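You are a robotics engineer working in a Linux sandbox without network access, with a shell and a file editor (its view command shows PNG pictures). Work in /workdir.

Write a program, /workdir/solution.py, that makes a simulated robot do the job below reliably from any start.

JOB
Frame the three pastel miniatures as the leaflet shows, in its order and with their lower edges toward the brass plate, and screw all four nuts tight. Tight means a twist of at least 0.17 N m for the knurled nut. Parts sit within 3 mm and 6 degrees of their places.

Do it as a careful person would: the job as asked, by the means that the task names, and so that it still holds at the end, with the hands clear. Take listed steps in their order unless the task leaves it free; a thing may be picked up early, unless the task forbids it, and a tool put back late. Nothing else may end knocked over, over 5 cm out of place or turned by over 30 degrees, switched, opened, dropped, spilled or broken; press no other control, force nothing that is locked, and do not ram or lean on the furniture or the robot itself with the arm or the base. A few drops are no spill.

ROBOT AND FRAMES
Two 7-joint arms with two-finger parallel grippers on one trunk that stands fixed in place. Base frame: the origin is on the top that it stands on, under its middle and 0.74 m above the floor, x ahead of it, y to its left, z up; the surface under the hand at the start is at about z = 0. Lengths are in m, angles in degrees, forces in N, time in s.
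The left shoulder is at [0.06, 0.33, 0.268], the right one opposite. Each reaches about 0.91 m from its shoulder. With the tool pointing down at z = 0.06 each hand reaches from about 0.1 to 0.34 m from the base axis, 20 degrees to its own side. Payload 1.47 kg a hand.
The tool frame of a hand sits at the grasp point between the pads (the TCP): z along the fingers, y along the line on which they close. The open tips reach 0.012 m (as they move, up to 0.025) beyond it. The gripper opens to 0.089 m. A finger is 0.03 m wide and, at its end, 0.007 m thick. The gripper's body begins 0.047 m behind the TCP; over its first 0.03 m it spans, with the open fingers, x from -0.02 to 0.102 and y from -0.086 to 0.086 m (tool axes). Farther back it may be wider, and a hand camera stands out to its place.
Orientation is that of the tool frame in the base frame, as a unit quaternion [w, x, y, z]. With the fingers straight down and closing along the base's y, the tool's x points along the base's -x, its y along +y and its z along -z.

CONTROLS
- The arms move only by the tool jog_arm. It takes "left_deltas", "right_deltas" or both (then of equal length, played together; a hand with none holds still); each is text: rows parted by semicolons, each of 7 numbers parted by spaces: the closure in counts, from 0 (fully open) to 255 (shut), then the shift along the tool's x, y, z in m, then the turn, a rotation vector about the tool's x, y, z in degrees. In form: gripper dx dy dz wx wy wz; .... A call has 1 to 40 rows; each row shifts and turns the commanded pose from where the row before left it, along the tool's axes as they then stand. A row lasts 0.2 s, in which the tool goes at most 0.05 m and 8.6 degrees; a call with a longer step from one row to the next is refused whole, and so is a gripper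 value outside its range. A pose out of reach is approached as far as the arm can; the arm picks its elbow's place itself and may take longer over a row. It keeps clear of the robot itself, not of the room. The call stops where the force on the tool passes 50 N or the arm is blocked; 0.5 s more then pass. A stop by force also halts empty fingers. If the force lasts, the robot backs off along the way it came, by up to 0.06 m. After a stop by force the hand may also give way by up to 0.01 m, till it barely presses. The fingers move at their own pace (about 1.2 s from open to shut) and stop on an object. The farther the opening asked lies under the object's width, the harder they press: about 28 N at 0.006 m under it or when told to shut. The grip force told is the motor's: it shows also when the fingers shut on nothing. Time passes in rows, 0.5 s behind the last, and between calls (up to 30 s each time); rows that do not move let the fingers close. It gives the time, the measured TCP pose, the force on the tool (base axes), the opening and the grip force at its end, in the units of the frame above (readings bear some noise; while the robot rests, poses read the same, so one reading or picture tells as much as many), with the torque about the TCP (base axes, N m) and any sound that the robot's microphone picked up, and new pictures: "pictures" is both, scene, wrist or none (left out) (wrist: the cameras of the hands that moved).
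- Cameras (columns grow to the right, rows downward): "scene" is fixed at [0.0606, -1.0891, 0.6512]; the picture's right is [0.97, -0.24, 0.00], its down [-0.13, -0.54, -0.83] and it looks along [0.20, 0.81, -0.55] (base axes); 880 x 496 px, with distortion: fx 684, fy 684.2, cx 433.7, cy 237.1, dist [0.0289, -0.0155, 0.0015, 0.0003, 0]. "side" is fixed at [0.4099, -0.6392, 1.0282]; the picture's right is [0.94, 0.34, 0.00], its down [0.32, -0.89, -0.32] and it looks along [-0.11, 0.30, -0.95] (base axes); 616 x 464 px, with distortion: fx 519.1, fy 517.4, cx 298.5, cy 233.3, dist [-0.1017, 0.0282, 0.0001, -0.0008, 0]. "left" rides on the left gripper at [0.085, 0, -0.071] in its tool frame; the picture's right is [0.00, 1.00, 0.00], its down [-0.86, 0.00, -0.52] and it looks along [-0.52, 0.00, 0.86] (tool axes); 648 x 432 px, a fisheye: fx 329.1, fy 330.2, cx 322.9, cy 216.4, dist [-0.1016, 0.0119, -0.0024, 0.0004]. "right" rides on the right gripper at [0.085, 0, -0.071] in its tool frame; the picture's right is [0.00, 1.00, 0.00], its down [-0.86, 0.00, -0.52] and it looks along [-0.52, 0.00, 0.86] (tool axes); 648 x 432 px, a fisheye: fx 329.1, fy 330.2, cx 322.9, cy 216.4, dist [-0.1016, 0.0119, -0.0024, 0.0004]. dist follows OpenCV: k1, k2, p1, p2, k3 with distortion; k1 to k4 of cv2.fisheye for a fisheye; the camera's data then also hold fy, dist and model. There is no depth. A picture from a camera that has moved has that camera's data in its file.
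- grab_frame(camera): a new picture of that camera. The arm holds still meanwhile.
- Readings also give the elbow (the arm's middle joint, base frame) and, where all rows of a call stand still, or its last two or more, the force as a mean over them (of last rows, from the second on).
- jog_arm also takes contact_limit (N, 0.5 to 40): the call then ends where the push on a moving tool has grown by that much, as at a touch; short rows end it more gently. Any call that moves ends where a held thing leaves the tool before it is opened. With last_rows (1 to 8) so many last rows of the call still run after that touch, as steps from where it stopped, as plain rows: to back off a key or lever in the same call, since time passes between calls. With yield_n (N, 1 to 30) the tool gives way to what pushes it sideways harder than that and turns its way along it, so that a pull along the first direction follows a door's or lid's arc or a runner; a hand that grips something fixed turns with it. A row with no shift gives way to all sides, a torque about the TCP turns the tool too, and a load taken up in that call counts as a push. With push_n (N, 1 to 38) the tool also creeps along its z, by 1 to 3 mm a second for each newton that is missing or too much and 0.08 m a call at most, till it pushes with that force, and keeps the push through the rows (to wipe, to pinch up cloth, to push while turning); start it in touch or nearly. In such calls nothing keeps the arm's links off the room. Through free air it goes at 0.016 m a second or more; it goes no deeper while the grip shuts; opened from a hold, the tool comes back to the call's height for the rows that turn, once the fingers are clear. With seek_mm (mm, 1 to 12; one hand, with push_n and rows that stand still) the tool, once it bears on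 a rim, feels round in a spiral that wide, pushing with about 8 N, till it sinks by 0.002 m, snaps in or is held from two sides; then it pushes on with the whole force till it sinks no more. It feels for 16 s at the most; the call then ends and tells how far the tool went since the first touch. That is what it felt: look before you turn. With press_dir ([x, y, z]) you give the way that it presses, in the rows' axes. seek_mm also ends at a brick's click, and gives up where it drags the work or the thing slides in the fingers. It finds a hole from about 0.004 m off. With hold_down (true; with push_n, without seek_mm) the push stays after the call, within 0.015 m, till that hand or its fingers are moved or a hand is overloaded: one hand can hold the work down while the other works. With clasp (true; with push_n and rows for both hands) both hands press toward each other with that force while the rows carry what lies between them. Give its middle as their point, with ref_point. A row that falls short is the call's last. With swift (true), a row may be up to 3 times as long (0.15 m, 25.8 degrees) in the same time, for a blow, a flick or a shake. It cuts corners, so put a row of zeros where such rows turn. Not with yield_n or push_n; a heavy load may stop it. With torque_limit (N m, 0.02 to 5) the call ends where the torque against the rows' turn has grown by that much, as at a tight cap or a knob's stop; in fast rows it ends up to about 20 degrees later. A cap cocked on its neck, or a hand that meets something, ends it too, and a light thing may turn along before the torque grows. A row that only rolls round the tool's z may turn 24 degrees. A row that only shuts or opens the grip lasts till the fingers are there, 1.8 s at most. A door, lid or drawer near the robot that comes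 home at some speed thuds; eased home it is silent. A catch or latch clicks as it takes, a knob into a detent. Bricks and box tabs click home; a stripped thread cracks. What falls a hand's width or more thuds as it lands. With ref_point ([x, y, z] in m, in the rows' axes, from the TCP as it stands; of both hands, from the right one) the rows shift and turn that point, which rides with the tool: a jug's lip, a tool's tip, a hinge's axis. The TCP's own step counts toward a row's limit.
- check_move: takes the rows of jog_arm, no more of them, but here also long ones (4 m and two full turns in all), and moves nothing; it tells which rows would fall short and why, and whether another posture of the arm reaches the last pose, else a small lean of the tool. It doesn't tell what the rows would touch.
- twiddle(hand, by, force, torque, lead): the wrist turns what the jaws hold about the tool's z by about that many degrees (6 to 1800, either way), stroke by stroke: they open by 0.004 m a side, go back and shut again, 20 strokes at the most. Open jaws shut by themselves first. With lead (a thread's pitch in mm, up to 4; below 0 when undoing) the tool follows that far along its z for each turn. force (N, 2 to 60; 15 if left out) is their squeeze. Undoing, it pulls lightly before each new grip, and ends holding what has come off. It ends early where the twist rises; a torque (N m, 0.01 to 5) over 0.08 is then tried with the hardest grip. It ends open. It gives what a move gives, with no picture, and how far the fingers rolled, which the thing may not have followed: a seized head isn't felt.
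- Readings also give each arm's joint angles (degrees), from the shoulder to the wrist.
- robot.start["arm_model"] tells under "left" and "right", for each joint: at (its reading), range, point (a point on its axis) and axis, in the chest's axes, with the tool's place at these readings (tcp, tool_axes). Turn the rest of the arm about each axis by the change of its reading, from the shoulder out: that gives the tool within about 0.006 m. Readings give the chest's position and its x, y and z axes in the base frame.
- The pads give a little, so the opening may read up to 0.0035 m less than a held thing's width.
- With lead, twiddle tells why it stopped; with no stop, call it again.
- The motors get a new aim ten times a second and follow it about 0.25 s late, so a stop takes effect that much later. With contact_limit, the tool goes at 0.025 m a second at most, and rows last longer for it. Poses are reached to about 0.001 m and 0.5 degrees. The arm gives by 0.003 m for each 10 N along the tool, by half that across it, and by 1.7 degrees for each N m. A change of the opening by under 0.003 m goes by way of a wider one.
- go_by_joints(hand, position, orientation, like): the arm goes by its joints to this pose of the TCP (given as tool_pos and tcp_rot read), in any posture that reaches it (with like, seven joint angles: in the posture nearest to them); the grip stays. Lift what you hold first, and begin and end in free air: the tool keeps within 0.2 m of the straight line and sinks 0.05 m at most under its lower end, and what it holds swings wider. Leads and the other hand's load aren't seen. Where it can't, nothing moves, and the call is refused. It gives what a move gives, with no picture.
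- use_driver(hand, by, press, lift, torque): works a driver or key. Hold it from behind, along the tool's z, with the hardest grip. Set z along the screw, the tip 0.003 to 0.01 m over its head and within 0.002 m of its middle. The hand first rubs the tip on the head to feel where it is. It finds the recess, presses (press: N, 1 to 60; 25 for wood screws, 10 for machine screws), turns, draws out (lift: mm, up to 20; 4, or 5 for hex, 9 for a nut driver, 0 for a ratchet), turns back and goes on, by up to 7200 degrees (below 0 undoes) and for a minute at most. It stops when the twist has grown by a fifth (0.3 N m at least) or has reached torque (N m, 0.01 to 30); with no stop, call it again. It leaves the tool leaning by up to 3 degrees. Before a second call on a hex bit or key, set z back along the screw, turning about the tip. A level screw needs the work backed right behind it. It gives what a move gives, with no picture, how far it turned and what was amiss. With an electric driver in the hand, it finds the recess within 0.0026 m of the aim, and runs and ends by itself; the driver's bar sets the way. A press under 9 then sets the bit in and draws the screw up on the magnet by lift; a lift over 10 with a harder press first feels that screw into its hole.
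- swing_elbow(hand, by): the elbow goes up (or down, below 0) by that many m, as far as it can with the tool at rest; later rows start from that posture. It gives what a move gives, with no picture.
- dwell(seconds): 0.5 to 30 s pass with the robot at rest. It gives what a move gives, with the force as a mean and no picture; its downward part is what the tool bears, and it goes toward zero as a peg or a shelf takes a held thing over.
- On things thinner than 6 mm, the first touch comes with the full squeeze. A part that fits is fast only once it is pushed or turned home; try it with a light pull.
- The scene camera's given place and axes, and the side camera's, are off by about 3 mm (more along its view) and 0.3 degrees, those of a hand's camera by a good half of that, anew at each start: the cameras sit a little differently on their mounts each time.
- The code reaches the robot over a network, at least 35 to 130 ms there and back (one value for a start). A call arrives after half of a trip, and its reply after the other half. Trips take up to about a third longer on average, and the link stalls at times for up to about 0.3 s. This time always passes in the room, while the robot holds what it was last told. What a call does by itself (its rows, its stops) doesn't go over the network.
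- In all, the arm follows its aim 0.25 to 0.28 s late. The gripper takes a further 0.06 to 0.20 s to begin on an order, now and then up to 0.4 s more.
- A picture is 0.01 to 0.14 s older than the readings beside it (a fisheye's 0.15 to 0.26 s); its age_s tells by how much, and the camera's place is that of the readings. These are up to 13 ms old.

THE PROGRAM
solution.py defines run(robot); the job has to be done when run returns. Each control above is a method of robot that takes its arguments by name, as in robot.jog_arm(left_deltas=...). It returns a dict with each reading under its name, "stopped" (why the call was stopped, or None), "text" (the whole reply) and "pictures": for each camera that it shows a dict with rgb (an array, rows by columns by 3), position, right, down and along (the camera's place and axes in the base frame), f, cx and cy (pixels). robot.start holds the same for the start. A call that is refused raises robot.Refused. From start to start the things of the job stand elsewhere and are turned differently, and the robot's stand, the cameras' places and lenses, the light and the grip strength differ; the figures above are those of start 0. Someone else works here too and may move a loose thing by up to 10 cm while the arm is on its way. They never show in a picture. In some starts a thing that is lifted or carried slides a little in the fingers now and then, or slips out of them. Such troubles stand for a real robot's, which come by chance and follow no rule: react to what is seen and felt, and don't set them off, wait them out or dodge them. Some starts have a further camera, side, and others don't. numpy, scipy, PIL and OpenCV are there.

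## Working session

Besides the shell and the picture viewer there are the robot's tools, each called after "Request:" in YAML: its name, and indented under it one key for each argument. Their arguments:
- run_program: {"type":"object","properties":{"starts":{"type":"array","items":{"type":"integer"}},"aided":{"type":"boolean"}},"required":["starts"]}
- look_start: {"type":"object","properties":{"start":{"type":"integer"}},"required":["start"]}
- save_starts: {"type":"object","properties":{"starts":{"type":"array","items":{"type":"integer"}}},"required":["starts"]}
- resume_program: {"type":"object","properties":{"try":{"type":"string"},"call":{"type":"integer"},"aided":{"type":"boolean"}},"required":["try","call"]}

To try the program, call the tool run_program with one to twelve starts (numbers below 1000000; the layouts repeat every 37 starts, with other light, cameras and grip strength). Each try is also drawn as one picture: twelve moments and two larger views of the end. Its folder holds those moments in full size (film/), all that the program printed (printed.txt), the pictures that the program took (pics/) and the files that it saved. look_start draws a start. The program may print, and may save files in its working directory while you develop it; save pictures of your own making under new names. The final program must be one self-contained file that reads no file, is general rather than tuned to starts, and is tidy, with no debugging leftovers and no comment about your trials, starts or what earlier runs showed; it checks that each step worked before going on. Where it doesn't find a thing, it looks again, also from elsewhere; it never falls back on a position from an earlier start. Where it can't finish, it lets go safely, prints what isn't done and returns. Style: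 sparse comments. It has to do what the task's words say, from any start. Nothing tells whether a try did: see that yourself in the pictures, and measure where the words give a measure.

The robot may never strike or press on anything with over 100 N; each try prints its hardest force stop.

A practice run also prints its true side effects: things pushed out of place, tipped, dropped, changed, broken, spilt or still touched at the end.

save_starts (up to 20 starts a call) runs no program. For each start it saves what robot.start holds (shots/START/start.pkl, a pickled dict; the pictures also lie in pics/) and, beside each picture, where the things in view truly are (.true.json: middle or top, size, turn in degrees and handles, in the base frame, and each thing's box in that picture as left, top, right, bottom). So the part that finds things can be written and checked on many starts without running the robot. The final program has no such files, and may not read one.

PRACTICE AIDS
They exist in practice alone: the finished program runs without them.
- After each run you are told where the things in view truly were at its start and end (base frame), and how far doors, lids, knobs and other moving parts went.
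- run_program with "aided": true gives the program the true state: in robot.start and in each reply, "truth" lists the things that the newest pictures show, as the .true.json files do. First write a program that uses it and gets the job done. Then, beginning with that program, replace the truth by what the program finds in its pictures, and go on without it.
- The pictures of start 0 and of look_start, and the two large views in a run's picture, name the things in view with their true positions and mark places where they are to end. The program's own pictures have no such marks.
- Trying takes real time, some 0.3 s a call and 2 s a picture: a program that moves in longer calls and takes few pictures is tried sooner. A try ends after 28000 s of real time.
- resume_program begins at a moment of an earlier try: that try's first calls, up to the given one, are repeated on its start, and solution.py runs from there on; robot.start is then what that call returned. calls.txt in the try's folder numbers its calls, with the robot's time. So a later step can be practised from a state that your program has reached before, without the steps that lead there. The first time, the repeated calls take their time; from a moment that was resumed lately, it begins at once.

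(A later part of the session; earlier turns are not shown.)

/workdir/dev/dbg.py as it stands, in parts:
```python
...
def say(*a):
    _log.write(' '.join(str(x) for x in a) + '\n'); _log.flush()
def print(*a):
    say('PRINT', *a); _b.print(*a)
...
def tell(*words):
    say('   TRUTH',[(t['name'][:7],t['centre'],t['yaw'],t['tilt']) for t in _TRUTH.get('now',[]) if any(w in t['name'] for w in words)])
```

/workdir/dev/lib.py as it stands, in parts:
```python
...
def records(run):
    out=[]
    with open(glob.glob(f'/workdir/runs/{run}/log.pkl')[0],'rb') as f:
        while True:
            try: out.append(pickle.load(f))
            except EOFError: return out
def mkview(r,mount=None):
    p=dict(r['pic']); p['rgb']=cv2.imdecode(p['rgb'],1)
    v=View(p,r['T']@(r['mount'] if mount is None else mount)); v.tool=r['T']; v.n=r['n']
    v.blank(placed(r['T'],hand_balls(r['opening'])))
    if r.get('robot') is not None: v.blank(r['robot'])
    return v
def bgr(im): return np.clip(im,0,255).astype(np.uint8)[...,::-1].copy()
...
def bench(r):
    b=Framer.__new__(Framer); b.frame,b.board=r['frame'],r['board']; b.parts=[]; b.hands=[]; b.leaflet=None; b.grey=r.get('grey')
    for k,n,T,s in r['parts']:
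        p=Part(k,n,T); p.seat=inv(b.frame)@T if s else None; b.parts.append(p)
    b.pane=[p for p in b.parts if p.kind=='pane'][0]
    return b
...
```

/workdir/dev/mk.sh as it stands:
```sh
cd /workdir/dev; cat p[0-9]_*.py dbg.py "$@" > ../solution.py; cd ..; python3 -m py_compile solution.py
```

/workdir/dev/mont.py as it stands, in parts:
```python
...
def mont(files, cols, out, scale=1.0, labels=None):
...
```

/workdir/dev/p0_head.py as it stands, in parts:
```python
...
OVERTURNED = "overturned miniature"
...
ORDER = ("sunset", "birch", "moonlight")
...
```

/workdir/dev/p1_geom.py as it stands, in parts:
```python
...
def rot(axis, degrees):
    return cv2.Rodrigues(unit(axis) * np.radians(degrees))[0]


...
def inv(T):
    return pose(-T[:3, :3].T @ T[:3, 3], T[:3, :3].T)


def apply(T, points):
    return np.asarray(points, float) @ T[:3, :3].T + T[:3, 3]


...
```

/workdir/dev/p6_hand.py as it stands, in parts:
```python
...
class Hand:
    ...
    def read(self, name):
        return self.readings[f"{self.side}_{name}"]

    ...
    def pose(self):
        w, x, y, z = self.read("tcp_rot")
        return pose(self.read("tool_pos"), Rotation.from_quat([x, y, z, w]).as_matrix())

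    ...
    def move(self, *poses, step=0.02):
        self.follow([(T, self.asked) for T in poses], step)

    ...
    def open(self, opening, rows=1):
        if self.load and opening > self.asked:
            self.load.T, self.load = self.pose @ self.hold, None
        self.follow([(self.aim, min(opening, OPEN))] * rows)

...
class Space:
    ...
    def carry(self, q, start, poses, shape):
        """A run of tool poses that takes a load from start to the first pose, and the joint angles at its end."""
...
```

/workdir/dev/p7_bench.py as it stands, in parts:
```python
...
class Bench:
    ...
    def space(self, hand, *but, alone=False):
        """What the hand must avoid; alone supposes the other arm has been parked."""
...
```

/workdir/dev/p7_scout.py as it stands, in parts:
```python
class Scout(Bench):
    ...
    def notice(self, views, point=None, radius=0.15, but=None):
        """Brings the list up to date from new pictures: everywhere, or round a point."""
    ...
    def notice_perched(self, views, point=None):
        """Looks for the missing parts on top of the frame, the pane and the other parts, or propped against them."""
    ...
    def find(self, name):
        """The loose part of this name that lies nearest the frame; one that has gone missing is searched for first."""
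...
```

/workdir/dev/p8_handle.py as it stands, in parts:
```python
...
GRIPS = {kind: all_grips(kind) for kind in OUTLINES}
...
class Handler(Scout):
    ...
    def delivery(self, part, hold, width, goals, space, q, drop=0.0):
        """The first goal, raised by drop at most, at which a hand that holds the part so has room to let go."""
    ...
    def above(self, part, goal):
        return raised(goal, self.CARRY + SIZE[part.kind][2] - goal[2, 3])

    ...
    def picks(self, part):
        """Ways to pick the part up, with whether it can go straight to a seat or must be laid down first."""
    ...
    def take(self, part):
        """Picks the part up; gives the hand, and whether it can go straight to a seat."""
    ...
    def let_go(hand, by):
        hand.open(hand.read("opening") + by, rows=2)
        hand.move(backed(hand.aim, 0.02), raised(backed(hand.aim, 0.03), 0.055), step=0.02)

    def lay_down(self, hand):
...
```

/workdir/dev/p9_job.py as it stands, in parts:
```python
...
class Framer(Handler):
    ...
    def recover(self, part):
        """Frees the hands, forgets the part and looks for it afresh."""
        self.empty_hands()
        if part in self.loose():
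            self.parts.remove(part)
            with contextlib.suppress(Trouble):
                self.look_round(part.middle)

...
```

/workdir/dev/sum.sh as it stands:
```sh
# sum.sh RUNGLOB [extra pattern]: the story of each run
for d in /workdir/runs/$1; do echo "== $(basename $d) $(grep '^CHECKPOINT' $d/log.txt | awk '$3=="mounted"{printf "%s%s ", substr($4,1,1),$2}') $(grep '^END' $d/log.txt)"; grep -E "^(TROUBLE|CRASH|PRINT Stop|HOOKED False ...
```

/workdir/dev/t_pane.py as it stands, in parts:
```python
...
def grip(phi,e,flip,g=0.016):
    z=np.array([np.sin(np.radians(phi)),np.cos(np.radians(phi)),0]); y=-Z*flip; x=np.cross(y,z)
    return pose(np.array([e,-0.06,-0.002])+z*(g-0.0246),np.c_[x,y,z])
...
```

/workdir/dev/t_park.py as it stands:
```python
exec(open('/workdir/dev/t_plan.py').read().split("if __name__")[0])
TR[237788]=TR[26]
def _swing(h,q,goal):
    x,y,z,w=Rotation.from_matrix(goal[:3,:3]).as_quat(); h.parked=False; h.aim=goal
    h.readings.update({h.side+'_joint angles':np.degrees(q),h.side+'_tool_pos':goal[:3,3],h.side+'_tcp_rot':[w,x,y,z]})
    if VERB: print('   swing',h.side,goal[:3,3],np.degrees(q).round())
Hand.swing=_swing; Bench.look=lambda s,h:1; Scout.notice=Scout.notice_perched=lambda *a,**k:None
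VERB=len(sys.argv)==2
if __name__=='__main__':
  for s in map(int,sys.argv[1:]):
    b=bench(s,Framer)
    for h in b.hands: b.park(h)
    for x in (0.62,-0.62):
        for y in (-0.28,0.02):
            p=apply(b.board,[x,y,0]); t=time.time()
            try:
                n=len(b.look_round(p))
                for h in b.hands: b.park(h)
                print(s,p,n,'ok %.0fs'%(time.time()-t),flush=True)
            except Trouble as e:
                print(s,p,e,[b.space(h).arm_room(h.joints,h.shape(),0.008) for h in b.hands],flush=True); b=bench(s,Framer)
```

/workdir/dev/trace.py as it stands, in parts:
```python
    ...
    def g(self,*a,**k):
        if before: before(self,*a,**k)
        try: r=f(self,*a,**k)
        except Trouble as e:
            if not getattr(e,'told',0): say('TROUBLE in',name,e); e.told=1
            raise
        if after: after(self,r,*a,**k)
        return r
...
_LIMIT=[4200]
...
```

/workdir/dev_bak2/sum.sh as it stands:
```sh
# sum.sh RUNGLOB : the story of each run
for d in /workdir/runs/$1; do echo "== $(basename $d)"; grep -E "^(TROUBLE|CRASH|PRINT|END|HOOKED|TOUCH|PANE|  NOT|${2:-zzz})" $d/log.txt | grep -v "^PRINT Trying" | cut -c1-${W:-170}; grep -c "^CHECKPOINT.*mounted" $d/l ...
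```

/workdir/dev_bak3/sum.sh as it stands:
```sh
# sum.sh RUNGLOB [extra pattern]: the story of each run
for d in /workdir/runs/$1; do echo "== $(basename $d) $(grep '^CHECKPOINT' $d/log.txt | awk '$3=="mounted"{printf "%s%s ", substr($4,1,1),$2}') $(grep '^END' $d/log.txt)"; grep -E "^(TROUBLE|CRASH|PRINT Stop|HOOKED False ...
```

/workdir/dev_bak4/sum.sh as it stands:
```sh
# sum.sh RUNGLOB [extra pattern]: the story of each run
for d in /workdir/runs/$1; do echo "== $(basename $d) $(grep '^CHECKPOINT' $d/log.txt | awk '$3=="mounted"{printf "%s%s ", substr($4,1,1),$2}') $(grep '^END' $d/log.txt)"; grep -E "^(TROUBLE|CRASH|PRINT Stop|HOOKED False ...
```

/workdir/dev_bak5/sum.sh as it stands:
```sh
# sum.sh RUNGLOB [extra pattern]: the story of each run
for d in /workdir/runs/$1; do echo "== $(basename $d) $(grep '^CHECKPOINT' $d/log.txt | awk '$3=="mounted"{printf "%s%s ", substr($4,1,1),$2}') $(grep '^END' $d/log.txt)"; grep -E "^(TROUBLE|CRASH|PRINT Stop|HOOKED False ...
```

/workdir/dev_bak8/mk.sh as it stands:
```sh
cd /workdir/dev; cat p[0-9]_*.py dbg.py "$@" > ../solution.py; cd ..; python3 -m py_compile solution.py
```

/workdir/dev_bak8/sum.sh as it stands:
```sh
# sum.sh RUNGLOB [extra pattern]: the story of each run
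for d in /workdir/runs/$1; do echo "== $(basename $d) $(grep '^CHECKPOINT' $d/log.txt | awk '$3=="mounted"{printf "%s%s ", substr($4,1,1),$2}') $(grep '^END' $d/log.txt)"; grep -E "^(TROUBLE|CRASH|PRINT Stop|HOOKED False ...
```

```bash
cd /workdir && cat > dev/t_fp.py <<'E'
exec(open('/workdir/dev/lib.py').read())
runs=sorted(glob.glob('/workdir/runs/0[34]*/log.pkl'))[int(sys.argv[1])::2][::-1]; N=0; t0=time.time()
_bw=is_bare_wood
for f in runs:
    run=f.split('/')[3]; R=records(run)
    idx=[i for i in range(len(R)-2) if all('look_round' in r['tag'] for r in R[i:i+3])][::3][:4]
    sets=[[i,i+1,i+2] for i in idx]+[[i for i,r in enumerate(R) if 'survey' in r['tag']][-8:]]
    for ids in sets:
        if not ids or time.time()-t0>100: continue
        r=R[ids[-1]]; b=bench(r); b.visits=[]; b.parts=[p for p in b.parts if p.T is not None]; views=[mkview(R[i]) for i in ids]
        pt=np.mean([v.eye for v in views],0)*[1,1,0]+0.02*Z if len(ids)==3 else None
        if b.pane.T is None: continue
        b.notice(views,pt,0.2)
        if len(ids)==3 and ids==sets[0]:
            b.missing=lambda:['sunset']; b.notice_perched(views,pt)
        N+=1
        for p in b.parts:
            if p.kind==OVERTURNED: print(run,ids,p.support,apply(inv(b.frame),p.middle),flush=True)
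print(N,'sets')
E
(python3 dev/t_fp.py 1 > v/f1.txt 2>&1 &); python3 dev/t_fp.py 0; sleep 8; cat v/f1.txt
cat > dev/flips.py <<'E'

import os as _os, zlib as _zlib
_rng = np.random.default_rng(_zlib.crc32(_os.getcwd().encode())); _TODO = set(ORDER); _TOSS = ORDER[_rng.integers(3)]
def overturn(b, part, toss):
    G0 = GRIPS['miniature']; GRIPS['miniature'] = [g for g in GRIPS[OVERTURNED] if g.cost > 3] + G0[:0]
    try:
        if not any(b.picks(part)): return say('NO OVERTURN')
        h, _ = b.take(part)
    finally: GRIPS['miniature'] = G0
    if toss:
        c = [_rng.uniform(-0.1, 0.17), _rng.uniform(-0.11, 0.0), 0.04]
        goals = [b.frame @ pose(c, rot(Z, yaw)) @ h.grip.lean for yaw in _rng.permutation(np.arange(0, 360, 20))]
        goal = b.delivery(part, h.hold, h.grip.width, goals, b.space(h), h.joints, b.DROP)
        if goal is not None:
            T = goal @ inv(h.hold); b.carry(h, b.above(part, goal) @ inv(h.hold), T); h.move(T); b.let_go(h, 0.012); say('TOSSED')
    if h.load: b.lay_down(h)
    b.recover(part); tell('mini'); say('OVERTURNED')
_np1 = Framer.next_part
def _flipnext(self, name):
    if name not in ORDER: raise RuntimeError('DEV END')
    if name in _TODO:
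        _TODO.remove(name); part = self.find(name); say('OVERTURN', name)
        try: overturn(self, part, name == _TOSS)
        except Exception: say('OVERTURN FAILED', _tb.format_exc()[-200:]); self.recover(part)
    return _np1(self, name)
Framer.next_part = _flipnext
_LIMIT[0] = 1300
E
timeout 200 python3 dev/t_park.py 237788 26 2>&1 | tail -8; sh dev/mk.sh trace.py flips.py
```

```text
35 sets
237788 [ 0.79  -0.864  0.   ] 1 ok 2s
237788 [ 1.003 -0.652  0.   ] 0 ok 2s
237788 [-0.086  0.012  0.   ] 2 ok 14s
237788 [0.126 0.225 0.   ] the right hand has no place to wait [np.float64(0.005032311266489769), np.float64(0.005035832387292875)]
26 [ 0.79  -0.864  0.   ] 1 ok 2s
26 [ 1.003 -0.652  0.   ] 0 ok 2s
26 [-0.086  0.012  0.   ] 2 ok 13s
26 [0.126 0.225 0.   ] the right hand has no place to wait [np.float64(0.00490584910168319), np.float64(0.0049094178305877575)]
```

```bash
cd /workdir && cat v/f1.txt; sed -i 's/h.parked=False; h.aim=goal/h.parked=False; h.aim=goal; h.trail=h.trail+[h.joints]/' dev/t_park.py && timeout 200 python3 dev/t_park.py 237788 2>&1 | tail -9
```

```text
35 sets
   swing right [0.14  0.167 0.139] [ 81.  12.  -0. 117.  -0.  51.  47.]
   swing right [0.163 0.111 0.114] [ 57.  -1.  28. 151.  51.  -0. -87.]
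   swing right [0.163 0.111 0.174] [ 51. -14.  30. 151.  36.  13. -72.]
   swing right [ 0.376 -0.176  0.092] [  7. -15.  20. 161.  30.  24. -71.]
   swing right [ 0.274 -0.416  0.034] [-37. -16.  10. 170.  25.  35. -70.]
   swing right [ 0.191 -0.663  0.162] [-78. -14.   5. 142.  12.  56. -35.]
   swing right [-0.15  -0.694  0.32 ] [-120.  -12.   -0.  114.   -0.   77.   -0.]
   swing right [-0.15  -0.694  0.26 ] [-120.  -11.   -0.  123.   -0.   68.   -0.]
237788 [0.126 0.225 0.   ] 2 ok 30s
```

Request:
run_program:
  starts: [26,17,31,44,52,67]
  aided: true

```text
start 26: the program ran to its end; ended at 544 s after 371 calls; force stops 0; side effects: none; picture: runs/049_start26/film.png
truly, at the start (base frame, m): sunset miniature middle [0.335, -0.187, 0.016], turned 116.0 degrees; birch miniature middle [0.379, -0.474, 0.006], turned -64.0 degrees; moonlight miniature middle [0.563, -0.578, 0.011], turned -178.0 degrees; spacer bar middle [0.513, -0.412, 0.017], turned -87.0 degrees; spacer bar middle [0.773, -0.432, 0.017], turned 146.0 degrees; acrylic pane middle [0.317, -0.072, 0.04], turned 45.0 degrees; knurled nut middle [0.376, -0.274, 0.018], turned 15.0 degrees; knurled nut middle [0.754, -0.546, 0.018], turned 66.0 degrees; knurled nut middle [0.744, -0.325, 0.018], turned 78.0 degrees; knurled nut middle [0.381, -0.347, 0.018], turned -134.0 degrees; frame back middle [0.55, -0.228, 0.03], turned -45.0 degrees; leaflet middle [0.698, -0.079, 0.133], turned -45.0 degrees; framing work board middle [0.511, -0.267, 0.019], turned -45.0 degrees
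truly, at the end (base frame, m): sunset miniature middle [0.502, -0.175, 0.028], turned -45.0 degrees; birch miniature middle [0.553, -0.225, 0.028], turned -45.0 degrees; moonlight miniature middle [0.604, -0.276, 0.028], turned -45.0 degrees; spacer bar middle [0.513, -0.412, 0.017], turned -87.0 degrees; spacer bar middle [0.773, -0.432, 0.017], turned 146.0 degrees; acrylic pane middle [0.317, -0.072, 0.04], turned 45.0 degrees; knurled nut middle [0.376, -0.274, 0.018], turned 15.0 degrees; knurled nut middle [0.754, -0.546, 0.018], turned 66.0 degrees; knurled nut middle [0.744, -0.325, 0.018], turned 78.0 degrees; knurled nut middle [0.381, -0.347, 0.018], turned -134.0 degrees
Setback: the nut is not where it was seen.
Setback: the birch cannot reach its seat.
Stopped: DEV END. Not done: bar, bar, pane, nut, nut, nut, nut.

start 17: the program ran to its end; ended at 462 s after 307 calls; force stops 0; side effects: none; picture: runs/049_start17/film.png
truly, at the start (base frame, m): sunset miniature middle [0.174, -0.511, 0.006], turned -6.0 degrees; birch miniature middle [0.2, -0.074, 0.011], turned -2.0 degrees; moonlight miniature middle [0.264, -0.281, 0.016], turned -89.0 degrees; spacer bar middle [0.392, -0.419, 0.017], turned 150.0 degrees; spacer bar middle [0.435, -0.529, 0.017], turned -91.0 degrees; acrylic pane middle [0.373, 0.075, 0.04], turned 0.0 degrees; knurled nut middle [0.201, -0.192, 0.008], turned -118.0 degrees; knurled nut middle [0.26, -0.373, 0.018], turned 62.0 degrees; knurled nut middle [0.213, -0.425, 0.012], turned 79.0 degrees; knurled nut middle [0.168, -0.421, 0.008], turned -68.0 degrees; frame back middle [0.428, -0.2, 0.03], turned -90.0 degrees; framing work board middle [0.373, -0.2, 0.019], turned -90.0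 degrees; leaflet middle [0.649, -0.178, 0.133], turned -91.0 degrees
truly, at the end (base frame, m): sunset miniature middle [0.432, -0.128, 0.028], turned -90.0 degrees; birch miniature middle [0.432, -0.2, 0.028], turned -90.0 degrees; moonlight miniature middle [0.432, -0.272, 0.028], turned -90.0 degrees; spacer bar middle [0.392, -0.419, 0.017], turned 150.0 degrees; spacer bar middle [0.435, -0.529, 0.017], turned -91.0 degrees; acrylic pane middle [0.373, 0.075, 0.04], turned 0.0 degrees; knurled nut middle [0.201, -0.192, 0.008], turned -118.0 degrees; knurled nut middle [0.26, -0.373, 0.018], turned 62.0 degrees; knurled nut middle [0.213, -0.425, 0.012], turned 79.0 degrees; knurled nut middle [0.168, -0.421, 0.008], turned -68.0 degrees
Stopped: DEV END. Not done: bar, bar, pane, nut, nut, nut, nut.

start 31: the program ran to its end; ended at 485 s after 314 calls; force stops 0; side effects: none; picture: runs/049_start31/film.png
truly, at the start (base frame, m): sunset miniature middle [0.353, -0.439, 0.006], turned 101.0 degrees; birch miniature middle [0.46, -0.595, 0.006], turned -155.0 degrees; moonlight miniature middle [0.67, -0.409, 0.016], turned 28.0 degrees; spacer bar middle [0.62, -0.604, 0.015], turned 133.0 degrees; spacer bar middle [0.775, -0.489, 0.017], turned 77.0 degrees; acrylic pane middle [0.317, -0.072, 0.04], turned 45.0 degrees; knurled nut middle [0.781, -0.349, 0.018], turned 72.0 degrees; knurled nut middle [0.541, -0.343, 0.018], turned 59.0 degrees; knurled nut middle [0.359, -0.312, 0.018], turned 44.0 degrees; knurled nut middle [0.733, -0.546, 0.018], turned 20.0 degrees; leaflet middle [0.698, -0.079, 0.133], turned -45.0 degrees; frame back middle [0.55, -0.228, 0.03], turned -45.0 degrees; framing work board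 middle [0.511, -0.267, 0.019], turned -45.0 degrees
truly, at the end (base frame, m): sunset miniature middle [0.501, -0.174, 0.028], turned -45.0 degrees; birch miniature middle [0.553, -0.225, 0.028], turned -45.0 degrees; moonlight miniature middle [0.604, -0.275, 0.028], turned -45.0 degrees; spacer bar middle [0.62, -0.604, 0.015], turned 133.0 degrees; spacer bar middle [0.775, -0.489, 0.017], turned 77.0 degrees; acrylic pane middle [0.317, -0.072, 0.04], turned 45.0 degrees; knurled nut middle [0.781, -0.349, 0.018], turned 72.0 degrees; knurled nut middle [0.541, -0.343, 0.018], turned 59.0 degrees; knurled nut middle [0.359, -0.312, 0.018], turned 44.0 degrees; knurled nut middle [0.733, -0.546, 0.018], turned 20.0 degrees
Setback: there is no way to carry the overturned miniature.
Setback: the overturned miniature slipped out of the fingers.
Stopped: DEV END. Not done: bar, bar, pane, nut, nut, nut, nut.

start 44: the program ran to its end; ended at 759 s after 476 calls; force stops 0; side effects: none; picture: runs/049_start44/film.png
truly, at the start (base frame, m): sunset miniature middle [0.466, -0.397, 0.016], turned 125.0 degrees; birch miniature middle [0.229, -0.279, 0.016], turned 47.0 degrees; moonlight miniature middle [0.141, -0.132, 0.006], turned -28.0 degrees; spacer bar middle [0.273, -0.55, 0.017], turned -104.0 degrees; spacer bar middle [0.485, -0.514, 0.017], turned -177.0 degrees; acrylic pane middle [0.373, 0.075, 0.04], turned 0.0 degrees; knurled nut middle [0.411, -0.548, 0.018], turned -59.0 degrees; knurled nut middle [0.357, -0.398, 0.018], turned 134.0 degrees; knurled nut middle [0.311, -0.087, 0.018], turned -97.0 degrees; knurled nut middle [0.318, -0.485, 0.018], turned -56.0 degrees; leaflet middle [0.642, -0.2, 0.133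], turned -91.0 degrees; frame back middle [0.428, -0.2, 0.03], turned -90.0 degrees; framing work board middle [0.373, -0.2, 0.019], turned -90.0 degrees
truly, at the end (base frame, m): sunset miniature middle [0.432, -0.128, 0.028], turned -90.0 degrees; birch miniature middle [0.432, -0.201, 0.028], turned -90.0 degrees; moonlight miniature middle [0.404, -0.37, 0.037], turned 73.0 degrees; spacer bar middle [0.273, -0.55, 0.017], turned -105.0 degrees; spacer bar middle [0.485, -0.514, 0.017], turned -177.0 degrees; acrylic pane middle [0.373, 0.075, 0.04], turned 0.0 degrees; knurled nut middle [0.411, -0.548, 0.018], turned -59.0 degrees; knurled nut middle [0.357, -0.398, 0.018], turned 134.0 degrees; knurled nut middle [0.311, -0.087, 0.018], turned -97.0 degrees; knurled nut middle [0.318, -0.485, 0.018], turned -56.0 degrees
Setback: the overturned miniature is not where it was seen.
Setback: no loose moonlight is to be seen.
Stopped: 'NoneType' object has no attribute 'name'. Not done: moonlight, bar, bar, pane, nut, nut, nut, nut.

start 52: the program ran to its end; ended at 630 s after 397 calls; force stops 0; side effects: none; picture: runs/049_start52/film.png
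truly, at the start (base frame, m): sunset miniature middle [0.358, -0.615, 0.016], turned 30.0 degrees; birch miniature middle [0.191, -0.186, 0.011], turned -40.0 degrees; moonlight miniature middle [0.184, -0.471, 0.011], turned 39.0 degrees; spacer bar middle [0.422, -0.472, 0.017], turned 6.0 degrees; spacer bar middle [0.475, -0.598, 0.017], turned 167.0 degrees; acrylic pane middle [0.373, 0.025, 0.04], turned 0.0 degrees; knurled nut middle [0.312, -0.243, 0.018], turned 61.0 degrees; knurled nut middle [0.321, -0.463, 0.018], turned 28.0 degrees; knurled nut middle [0.215, -0.27, 0.013], turned 45.0 degrees; knurled nut middle [0.294, -0.291, 0.018], turned -42.0 degrees; frame back middle [0.428, -0.25, 0.03], turned -90.0 degrees; framing work board middle [0.373, -0.25, 0.019], turned -90.0 degrees; leaflet middle [0.642, -0.249, 0.133], turned -92.0 degrees
truly, at the end (base frame, m): sunset miniature middle [0.431, -0.179, 0.028], turned -90.0 degrees; birch miniature middle [0.43, -0.25, 0.028], turned -90.0 degrees; moonlight miniature middle [0.43, -0.322, 0.028], turned -90.0 degrees; spacer bar middle [0.422, -0.472, 0.017], turned 6.0 degrees; spacer bar middle [0.475, -0.598, 0.017], turned 167.0 degrees; acrylic pane middle [0.374, 0.029, 0.04], turned 2.0 degrees; knurled nut middle [0.312, -0.243, 0.018], turned 61.0 degrees; knurled nut middle [0.321, -0.463, 0.018], turned 28.0 degrees; knurled nut middle [0.215, -0.27, 0.013], turned 44.0 degrees; knurled nut middle [0.294, -0.291, 0.018], turned -42.0 degrees
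Setback: the fingers met something on their way to the overturned miniature.
Stopped: DEV END. Not done: bar, bar, pane, nut, nut, nut, nut.

start 67: the program ran to its end; ended at 610 s after 396 calls; force stops 0; side effects: none; picture: runs/049_start67/film.png
truly, at the start (base frame, m): sunset miniature middle [0.382, -0.438, 0.016], turned -87.0 degrees; birch miniature middle [0.23, -0.072, 0.016], turned -94.0 degrees; moonlight miniature middle [0.167, -0.219, 0.006], turned 111.0 degrees; spacer bar middle [0.501, -0.483, 0.017], turned 17.0 degrees; spacer bar middle [0.388, -0.578, 0.017], turned -4.0 degrees; acrylic pane middle [0.373, 0.025, 0.04], turned 0.0 degrees; knurled nut middle [0.204, -0.443, 0.008], turned -157.0 degrees; knurled nut middle [0.193, -0.292, 0.008], turned -145.0 degrees; knurled nut middle [0.19, -0.51, 0.008], turned 45.0 degrees; knurled nut middle [0.261, -0.392, 0.018], turned 0.0 degrees; frame back middle [0.428, -0.25, 0.03], turned -90.0 degrees; framing work board middle [0.373, -0.25, 0.019], turned -90.0 degrees; leaflet middle [0.645, -0.272, 0.133], turned -88.0 degrees
truly, at the end (base frame, m): sunset miniature middle [0.433, -0.178, 0.028], turned -90.0 degrees; birch miniature middle [0.432, -0.25, 0.028], turned -90.0 degrees; moonlight miniature middle [0.432, -0.321, 0.028], turned -90.0 degrees; spacer bar middle [0.501, -0.483, 0.017], turned 17.0 degrees; spacer bar middle [0.388, -0.578, 0.017], turned -4.0 degrees; acrylic pane middle [0.373, 0.025, 0.04], turned 0.0 degrees; knurled nut middle [0.204, -0.443, 0.008], turned -157.0 degrees; knurled nut middle [0.193, -0.292, 0.008], turned -145.0 degrees; knurled nut middle [0.19, -0.51, 0.008], turned 45.0 degrees; knurled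 nut middle [0.261, -0.392, 0.018], turned 0.0 degrees
Setback: the sunset slipped out of the fingers.
Setback: the nut is not where it was seen.
Setback: the moonlight slipped out of the fingers.
Stopped: DEV END. Not done: bar, bar, pane, nut, nut, nut, nut.
```

```bash
cd /workdir; N=40 W=170 sh dev/sum.sh '049*' 'TOOK|OVERTURN|TOSSED|NO OVER|  gauged over' | grep -v recover
```

```text
== 049_start17 s173 b247 m303  END real 568s cpu 45s undone ['bar', 'bar', 'pane', 'nut', 'nut', 'nut', 'nut']
OVERTURN sunset
TOOK sunset right 60 5.9 False
OVERTURNED
TOOK overturned miniature right 60 5.9 False
 gauged overturned miniature SLID [ 0.01 1.12 -2.25 0.81 -0.01 -0.03] off [ 1.4 -0.5 0.6] yaw 89/89 tilt 116/63
TOOK sunset right 0 0.5 True
OVERTURN birch
TOOK birch left 60 7.4 False
TOSSED
OVERTURNED
TOOK birch right 0 0.5 True
 gauged birch SLID [-0.2 2.4 1.24 -0. -0. 0. ] off [0. 0.2 0.1] yaw -90/-90 tilt 0/1
OVERTURN moonlight
T locate the moonlight is not where it was seen
OVERTURN FAILED ,*a,**k)
TOOK moonlight right 0 0.5 True
PRINT Stopped: DEV END. Not done: bar, bar, pane, nut, nut, nut, nut.
== 049_start26 s157 b265 m367  END real 714s cpu 63s undone ['bar', 'bar', 'pane', 'nut', 'nut', 'nut', 'nut']
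OVERTURN sunset
TOOK sunset right 60 5.9 False
TOSSED
OVERTURNED
TOOK overturned miniature right 60 5.9 False
 gauged overturned miniature [ 0.09 -0.09 -0.99 -0.11 -0.68 -0.1 ] off [-0.8 -0.9 0.8] yaw -135/-134 tilt 109/70
TOOK sunset right 0 0.5 True
OVERTURN birch
NO OVERTURN
T locate the nut is not where it was seen
TOOK birch right 0 0.5 True
T insert the birch cannot reach its seat
TOOK birch right 0 0.5 True
OVERTURN moonlight
TOOK moonlight right 60 5.9 False
OVERTURNED
TOOK overturned miniature right 60 5.9 False
 gauged overturned miniature [-0.81 -0.1 -0.65 0.04 -0.46 -0.21] off [ 0.3 -0.2 0.6] yaw -43/-44 tilt 109/70
TOOK moonlight right 0 0.5 True
PRINT Stopped: DEV END. Not done: bar, bar, pane, nut, nut, nut, nut.
== 049_start31 s149 b247 m310  END real 611s cpu 36s undone ['bar', 'bar', 'pane', 'nut', 'nut', 'nut', 'nut']
OVERTURN sunset
TOOK sunset right 60 5.1 False
OVERTURNED
TOOK overturned miniature right 60 5.1 False
T lay_down there is no way to carry the overturned miniature
 gauged overturned miniature [-0.06 -1.33 0.78 -0.26 -0.01 0.04] off [ 0.9 0.1 -0.1] yaw 135/-46 tilt 118/62
TOOK sunset right 0 0.5 True
 gauged sunset SLID [-0.1 2. -0.76 0.34 -0. 0. ] off [0.3 0.2 0.7] yaw -45/-45 tilt 1/0
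OVERTURN birch
TOOK birch right 60 5.9 False
OVERTURNED
TOOK overturned miniature right 60 5.9 False
T lay_down the overturned miniature slipped out of the fingers
TOOK birch right 0 0.5 True
OVERTURN moonlight
TOOK moonlight right 60 5.9 False
TOSSED
OVERTURNED
TOOK moonlight right 0 0.5 True
PRINT Stopped: DEV END. Not done: bar, bar, pane, nut, nut, nut, nut.
== 049_start44 s155 b283  END real 895s cpu 64s undone ['moonlight', 'bar', 'bar', 'pane', 'nut', 'nut', 'nut', 'nut']
OVERTURN sunset
TOOK sunset right 60 5.9 False
 gauged sunset SLID [-0. -0.67 -2.11 -1.03 0. 0. ] off [-0.6 0.5 1.1] yaw 45/45 tilt 117/118
OVERTURNED
TOOK overturned miniature right 60 5.9 False
 gauged overturned miniature [-0.01 -0.14 -0.39 -1.68 -0.02 -0.16] off [-0.1 1.2 1.4] yaw 0/1 tilt 117/62
TOOK sunset right 0 0.5 True
OVERTURN birch
TOOK birch left 60 7.4 False
OVERTURNED
T locate the overturned miniature is not where it was seen
TOOK overturned miniature right 60 5.9 False
 gauged overturned miniature [-0.11 0.19 -0.21 -1.63 -0.01 0.01] off [0.1 0. 1.8] yaw -0/180 tilt 116/62
TOOK birch right 0 0.5 True
OVERTURN moonlight
TOOK moonlight left 60 7.4 False
TOSSED
OVERTURNED
PRINT Stopped: 'NoneType' object has no attribute 'name'. Not done: moonlight, bar, bar, pane, nut, nut, nut, nut.
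== 049_start52 s193 b316 m393  END real 727s cpu 39s undone ['bar', 'bar', 'pane', 'nut', 'nut', 'nut', 'nut']
OVERTURN sunset
TOOK sunset right 60 5.9 False
TOSSED
OVERTURNED
T take the fingers met something on their way to the overturned miniature
TOOK overturned miniature left 60 6.6 False
 gauged overturned miniature [ 0.05 0.08 -0.36 0.15 -0.01 0. ] off [-0.8 -0.1 1.2] yaw 135/-46 tilt 118/61
TOOK sunset right 0 0.5 True
OVERTURN birch
TOOK birch left 60 5.1 False
OVERTURNED
TOOK overturned miniature left 60 5.1 False
 gauged overturned miniature [ 0.03 -0.84 -0.16 -0.24 -0. -0.12] off [0.6 0.3 0.5] yaw 90/90 tilt 119/61
TOOK birch right 0 0.5 True
OVERTURN moonlight
TOOK moonlight left 60 7.4 False
T lay_down there is no place to lay the moonlight down
OVERTURN FAILED ~^^^^^^^^^^^^^
T lay_down there is no place to lay the moonlight down
TOOK moonlight right -15 1.8 True
PRINT Stopped: DEV END. Not done: bar, bar, pane, nut, nut, nut, nut.
== 049_start67 s173 b230 m392  END real 683s cpu 43s undone ['bar', 'bar', 'pane', 'nut', 'nut', 'nut', 'nut']
OVERTURN sunset
T take the fingers met something on their way to the sunset
OVERTURN FAILED ^^^^^
TOOK sunset right 0 0.5 True
T insert the sunset slipped out of the fingers
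TOOK overturned miniature right 60 5.9 False
 gauged overturned miniature [-0.06 0.04 -1.93 -0.02 0.64 0.08] off [1.5 0.2 0.2] yaw 180/0 tilt 109/70
TOOK sunset right 0 0.5 True
OVERTURN birch
NO OVERTURN
T take the nut is not where it was seen
TOOK birch right 0 1.3 True
OVERTURN moonlight
TOOK moonlight left 60 5.1 False
OVERTURNED
TOOK overturned miniature left 60 5.1 False
 gauged overturned miniature [ 0.08 -0.63 -1.74 0.02 -0.01 0.07] off [-0.1 -0.1 1.1] yaw 90/-90 tilt 118/62
T take the moonlight slipped out of the fingers
T arrive stopped (right hand): the held thing left the tool; the commanded pose is now the measured one
TOOK moonlight right 0 0.5 True
 gauged moonlight SLID [ 0. -2. 0.29 -0.69 0. 0. ] off [-1.4 -0.2 -0.6] yaw -90/-90 tilt 1/0
PRINT Stopped: DEV END. Not done: bar, bar, pane, nut, nut, nut, nut.
```

View /workdir/runs/049_start44/film.png

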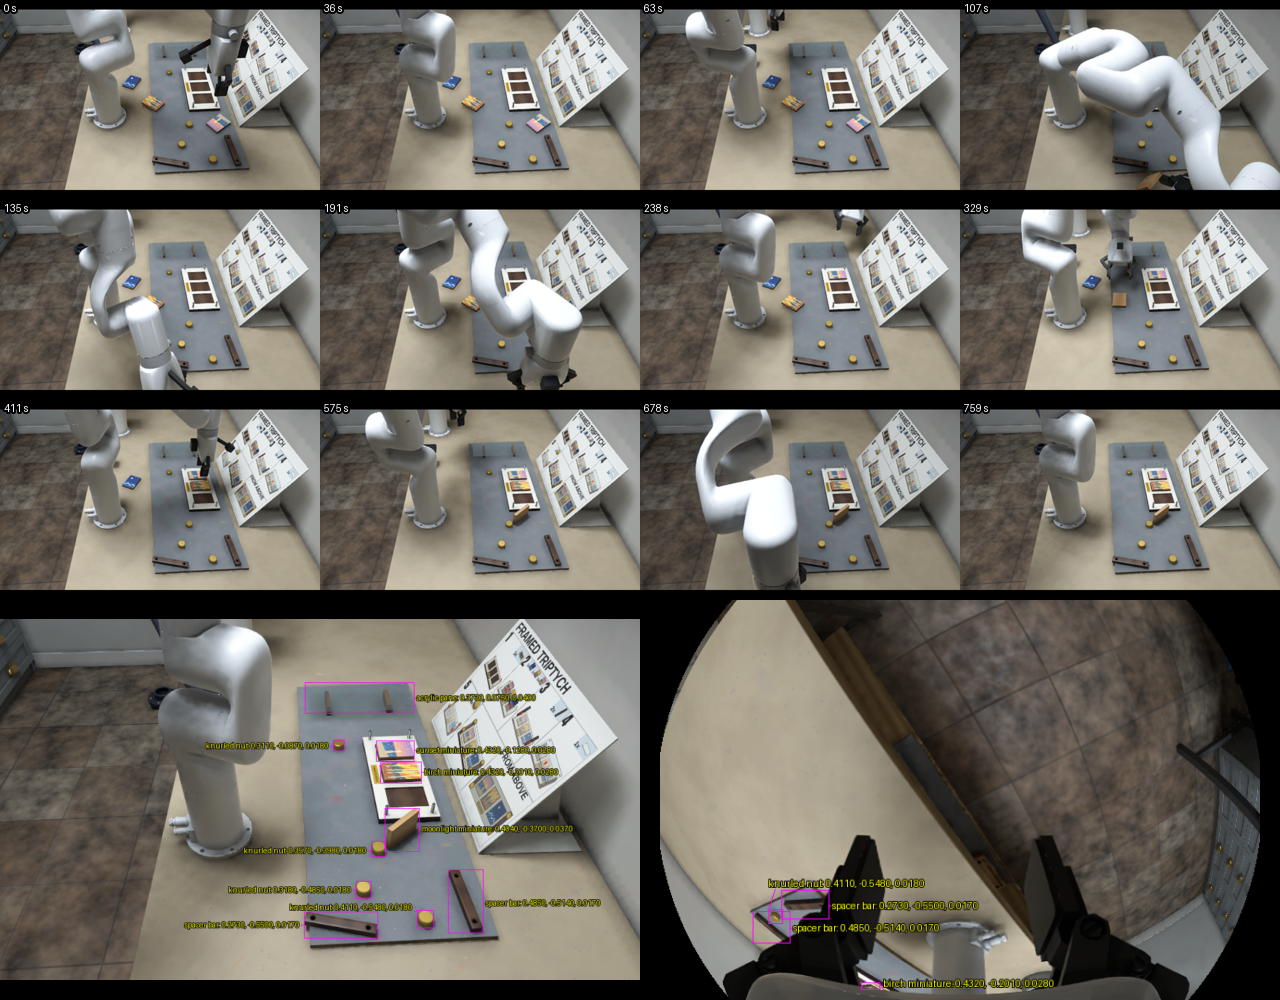

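```bash
cd /workdir && python3 - <<'E'
exec(open('/workdir/dev/lib.py').read())
R=records('049_start52'); last=None
for r in R:
    t=[t for t in r['truth'] or [] if 'pane' in t['name']]
    if t and (last is None or np.abs(np.subtract(t[0]['centre'],last)).max()>0.0008): print(r['n'],r['time'],r['tag'],t[0]['centre']); last=t[0]['centre']
E
grep -n -B22 -A8 "TROUBLE in take the fingers met" runs/049_start52/log.txt | grep -v DEV | cut -c1-230; grep -n -B14 -A2 "TROUBLE in take the fingers met" runs/049_start67/log.txt | grep -v DEV | cut -c1-230
```

```text
0 6.7 look<look_at<calibrate<survey<run [0.373, 0.025, 0.04]
31 245.7 look<look_from<<genexpr><look_round<recover [0.374, 0.029, 0.04]
149-    l go_ #89 150s [ 0.2738 -0.1434  0.0861] o0.0758 F [-0.6, -0.2, -0.1] [ 90  28  -2 127 -94  69 151]   swing<travel<<genexpr><go
151-    l CHECK every row is in reach
153-    view 21 l look<take<mount<assemble
154-    l jog #93 152s [ 0.2619 -0.1927  0.0941] o0.0758 F [0.6, 0.4, 1.1]    follow<move<sidestep<take
157-    view 22 l look<take<mount<assemble
158-  located overturned miniature off [-1.3  0.3  0.5] yaw 77/-103 tilt 14/166
159-  loose bir[ 190 -186   11]t8 moo[ 184 -471   11]t7 nut[ 321 -463   18] nut[ 293 -290   18] nut[ 311 -242   18] nut[ 214 -269   13]t34 bar[ 422 -472   17] bar[ 475 -598   17] ove[ 346 -159   26]t14
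160-    l jog #96 155s [ 0.2622 -0.1923  0.0944] o0.0758 F [0.1, 0.6, -0.6]    follow<open<take
162-    l jog #97 156s [ 0.2912 -0.1483  0.0487] o0.0758 F [-0.3, -0.1, 0.9]    follow<move<take
165-    view 23 l look<take<mount<assemble
166-  located overturned miniature off [-1.1  0.1  0.2] yaw 77/-103 tilt 14/166
167-    l jog #100 158s [ 0.2933 -0.1485  0.0478] o0.0758 F [-0.3, -0.8, -0.2]    follow<move<take
169-    l jog #101 162s [ 0.3157 -0.1542  0.0397] o0.0758 F [0.0, -0.5, 0.5]  TOUCH  feel<take<mount
170:TROUBLE in take the fingers met something on their way to the overturned miniature
171-PRINT Setback: the fingers met something on their way to the overturned miniature.
172-CHECKPOINT 101 recover overturned miniature
174-    l jog #103 164s [ 0.2931 -0.1487  0.0475] o0.0758 F [-0.6, 0.0, -0.5]    follow<move<withdraw<empty_hands
176-    l jog #104 165s [ 0.2926 -0.1482  0.0931] o0.0758 F [0.5, 0.1, -0.1]    follow<move<withdraw<empty_hands
88-    view 16 r look<take<overturn<assemble
89-  located sunset off [ 0.2  0.6 -0.5] yaw -87/-87 tilt 0/0
90-  loose moo[ 167 -219    5] sun[ 382 -437   16] bir[230 -72  16] nut[ 261 -391   18] nut[ 204 -443    8] nut[ 190 -510    8] nut[ 193 -292    8] bar[ 388 -578   17] bar[ 502 -482   17]
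91-    r jog #60 92s [ 0.3271 -0.3873  0.0998] o0.0891 F [-0.7, 0.6, -0.2]    follow<open<take
93-    r jog #61 94s [ 0.3835 -0.4033  0.0494] o0.0891 F [-0.5, 1.7, 1.0]    follow<move<take
95-  ARRIVE off [3.1 0.2 0.4] follow<move<take<overturn
97-    view 17 r look<take<overturn<assemble
98-  located sunset off [ 0.1  0.6 -0.5] yaw -87/-87 tilt 0/0
99-    r jog #64 96s [ 0.3805 -0.4059  0.0484] o0.0891 F [0.5, -0.1, 0.2]    follow<move<take
101-    r jog #65 98s [ 0.3794 -0.4162  0.0424] o0.0891 F [-0.6, -0.1, 0.2]  TOUCH  feel<take<overturn
102:TROUBLE in take the fingers met something on their way to the sunset
103-OVERTURN FAILED ^^^^^
104-  File "solution.py", line 1888, in take
```

```bash
cd /workdir && sed -n 176,250p runs/049_start52/log.txt | grep -v DEV | cut -c1-200; python3 - <<'E'
exec(open('/workdir/dev/lib.py').read())
R=records('049_start52'); R2=records('049_start67')
mont([bgr(mkview(r).rgb) for r in (R[23],R[29],R[30],R[31],R2[17])]+[cv2.imread(sorted(glob.glob('/workdir/runs/049_start52/film/*'))[4])[:432,200:848]],3,'/workdir/v/a.png',0.9)
E
```

```text
    l jog #104 165s [ 0.2926 -0.1482  0.0931] o0.0758 F [0.5, 0.1, -0.1]    follow<move<withdraw<empty_hands
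  > look_round
    l go_ #106 169s [0.5238 0.2468 0.1556] o0.0758 F [0.6, 0.2, -0.1] [ 35  12   0 131 -73  69 113]   swing<travel<<genexpr><go
    l go_ #107 172s [0.3691 0.585  0.1918] o0.0758 F [-0.2, 0.8, 0.2] [-18  -4   1 135 -48  70  75]   swing<travel<<genexpr><go
    l go_ #108 175s [-0.09    0.5904  0.2601] o0.0758 F [-0.3, -0.1, 0.0] [-117  -35   -2  143   -2   72    2]   swing<travel<<genexpr><go
    r go_ #109 178s [ 0.3855 -0.6275  0.1991] o0.0878 F [0.3, 0.5, -0.4] [-48  -4   6 126   0  57 -73]   swing<travel<<genexpr><go
    r go_ #110 180s [ 0.4311 -0.0732  0.1377] o0.0878 F [-0.3, 0.4, -0.4] [  26    3    9  129   -1   48 -145]   swing<travel<<genexpr><go
    view 24 r look<look_from<<genexpr><look_round<recover
    r go_ #113 183s [ 0.3594 -0.2019  0.1386] o0.0878 F [-0.4, -0.2, 0.5] [  24  -21   -1  153    0   47 -156]   swing<travel<<genexpr><go
    view 25 r look<look_from<<genexpr><look_round<recover
    r go_ #116 191s [ 0.4631 -0.1257  0.1381] o0.0878 F [-0.7, 0.2, 0.3] [ 19   4   8 129  -1  48 147]   swing<travel<<genexpr><go
    view 26 r look<look_from<<genexpr><look_round<recover
  loose bir[ 190 -186   11]t8 moo[ 184 -471   11]t7 nut[ 321 -463   18] nut[ 294 -291   18] nut[ 312 -243   18] nut[ 214 -269   13]t34 bar[ 422 -472   17] bar[ 475 -598   17]
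  perched; missing [] [('overturned miniature', '0.93', 'off [-0.5  0.   1.3] yaw 77/-103 tilt 14/166')]
MOUNT overturned miniature
    r go_ #119 198s [ 0.3629 -0.6501  0.1988] o0.0878 F [-0.1, -0.4, 0.0] [-43  -4  -3 126  -1  58  74]   swing<travel<<genexpr><go
    r go_ #120 202s [-0.1492 -0.6937  0.2602] o0.0878 F [-0.7, 0.0, 0.0] [-117  -11   -2  123   -1   68    1]   swing<travel<<genexpr><go
    l jog #121 202s [-0.0901  0.5903  0.2596] o0.0758 F [0.5, 0.3, -0.2]    follow<open<reach_for<take
    l go_ #122 206s [0.3722 0.5689 0.1847] o0.0758 F [0.0, 0.9, -0.3] [-14  -3  -1 135 -47  70  76]   swing<travel<<genexpr><go
    l go_ #123 208s [0.5058 0.2291 0.1458] o0.0758 F [0.4, -0.4, -0.4] [ 40  13  -2 131 -70  70 114]   swing<travel<<genexpr><go
    l go_ #124 210s [ 0.2626 -0.1418  0.0834] o0.0758 F [0.1, 0.6, 0.1] [ 92  29  -2 127 -93  70 151]   swing<travel<<genexpr><go
    l CHECK every row is in reach
    view 27 l look<take<mount<assemble
    l jog #128 213s [ 0.2532 -0.1895  0.0908] o0.0758 F [0.5, -0.6, -0.1]    follow<move<sidestep<take
    view 28 l look<take<mount<assemble
  located overturned miniature off [-0.7  0.2 -0.2] yaw 77/-103 tilt 14/166
  loose bir[ 190 -186   11]t8 moo[ 184 -471   11]t7 nut[ 321 -463   18] nut[ 293 -290   18] nut[ 311 -242   18] nut[ 214 -269   13]t34 bar[ 422 -472   17] bar[ 475 -598   17] ove[ 346 -159   25]t14
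    l jog #131 215s [ 0.2531 -0.1895  0.0907] o0.0758 F [-0.4, -0.8, 0.1]    follow<open<take
    l jog #132 217s [ 0.2831 -0.1459  0.0454] o0.0758 F [-0.9, 0.1, 0.5]    follow<move<take
    view 29 l look<take<mount<assemble
  located overturned miniature off [-0.7  0.1 -0.2] yaw 77/-103 tilt 14/166
    l jog #135 219s [ 0.2856 -0.1471  0.0457] o0.0758 F [-0.4, -0.6, 1.1]    follow<move<take
    l jog #136 222s [ 0.3102 -0.1517  0.0385] o0.0758 F [-2.3, -1.0, -0.2]    feel<take<mount
    l jog #137 224s [ 0.3104 -0.1515  0.0383] o0.0542 F [-2.7, 0.6, 0.1]    follow<open<take
    l jog #138 226s [ 0.3102 -0.1519  0.1038] o0.0542 F [0.9, -0.8, -0.2]    follow<move<take
TOOK overturned miniature left 60 6.6 False
  > lay_down
    l jog #139 232s [ 0.2947 -0.1442  0.1123] o0.0542 F [-0.8, -0.1, 0.4]    follow<move<carry<lay_down
    view 30 l look<lay_down<mount<assemble
  gauged overturned miniature  [ 0.05  0.08 -0.36  0.15 -0.01  0.  ] off [-0.8 -0.1  1.2] yaw 135/-46 tilt 118/61
    l jog #142 234s [ 0.2947 -0.1446  0.0777] o0.0542 F [-0.5, -0.1, 0.3]    follow<move<lay_down
    l jog #143 236s [ 0.2953 -0.1445  0.0652] o0.0542 F [-0.6, 1.1, 0.5]  TOUCH  feel<lay_down<mount
    l jog #144 238s [ 0.2953 -0.1445  0.0652] o0.0671 F [0.5, 0.1, -0.3]    follow<open<let_go<lay_down
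```

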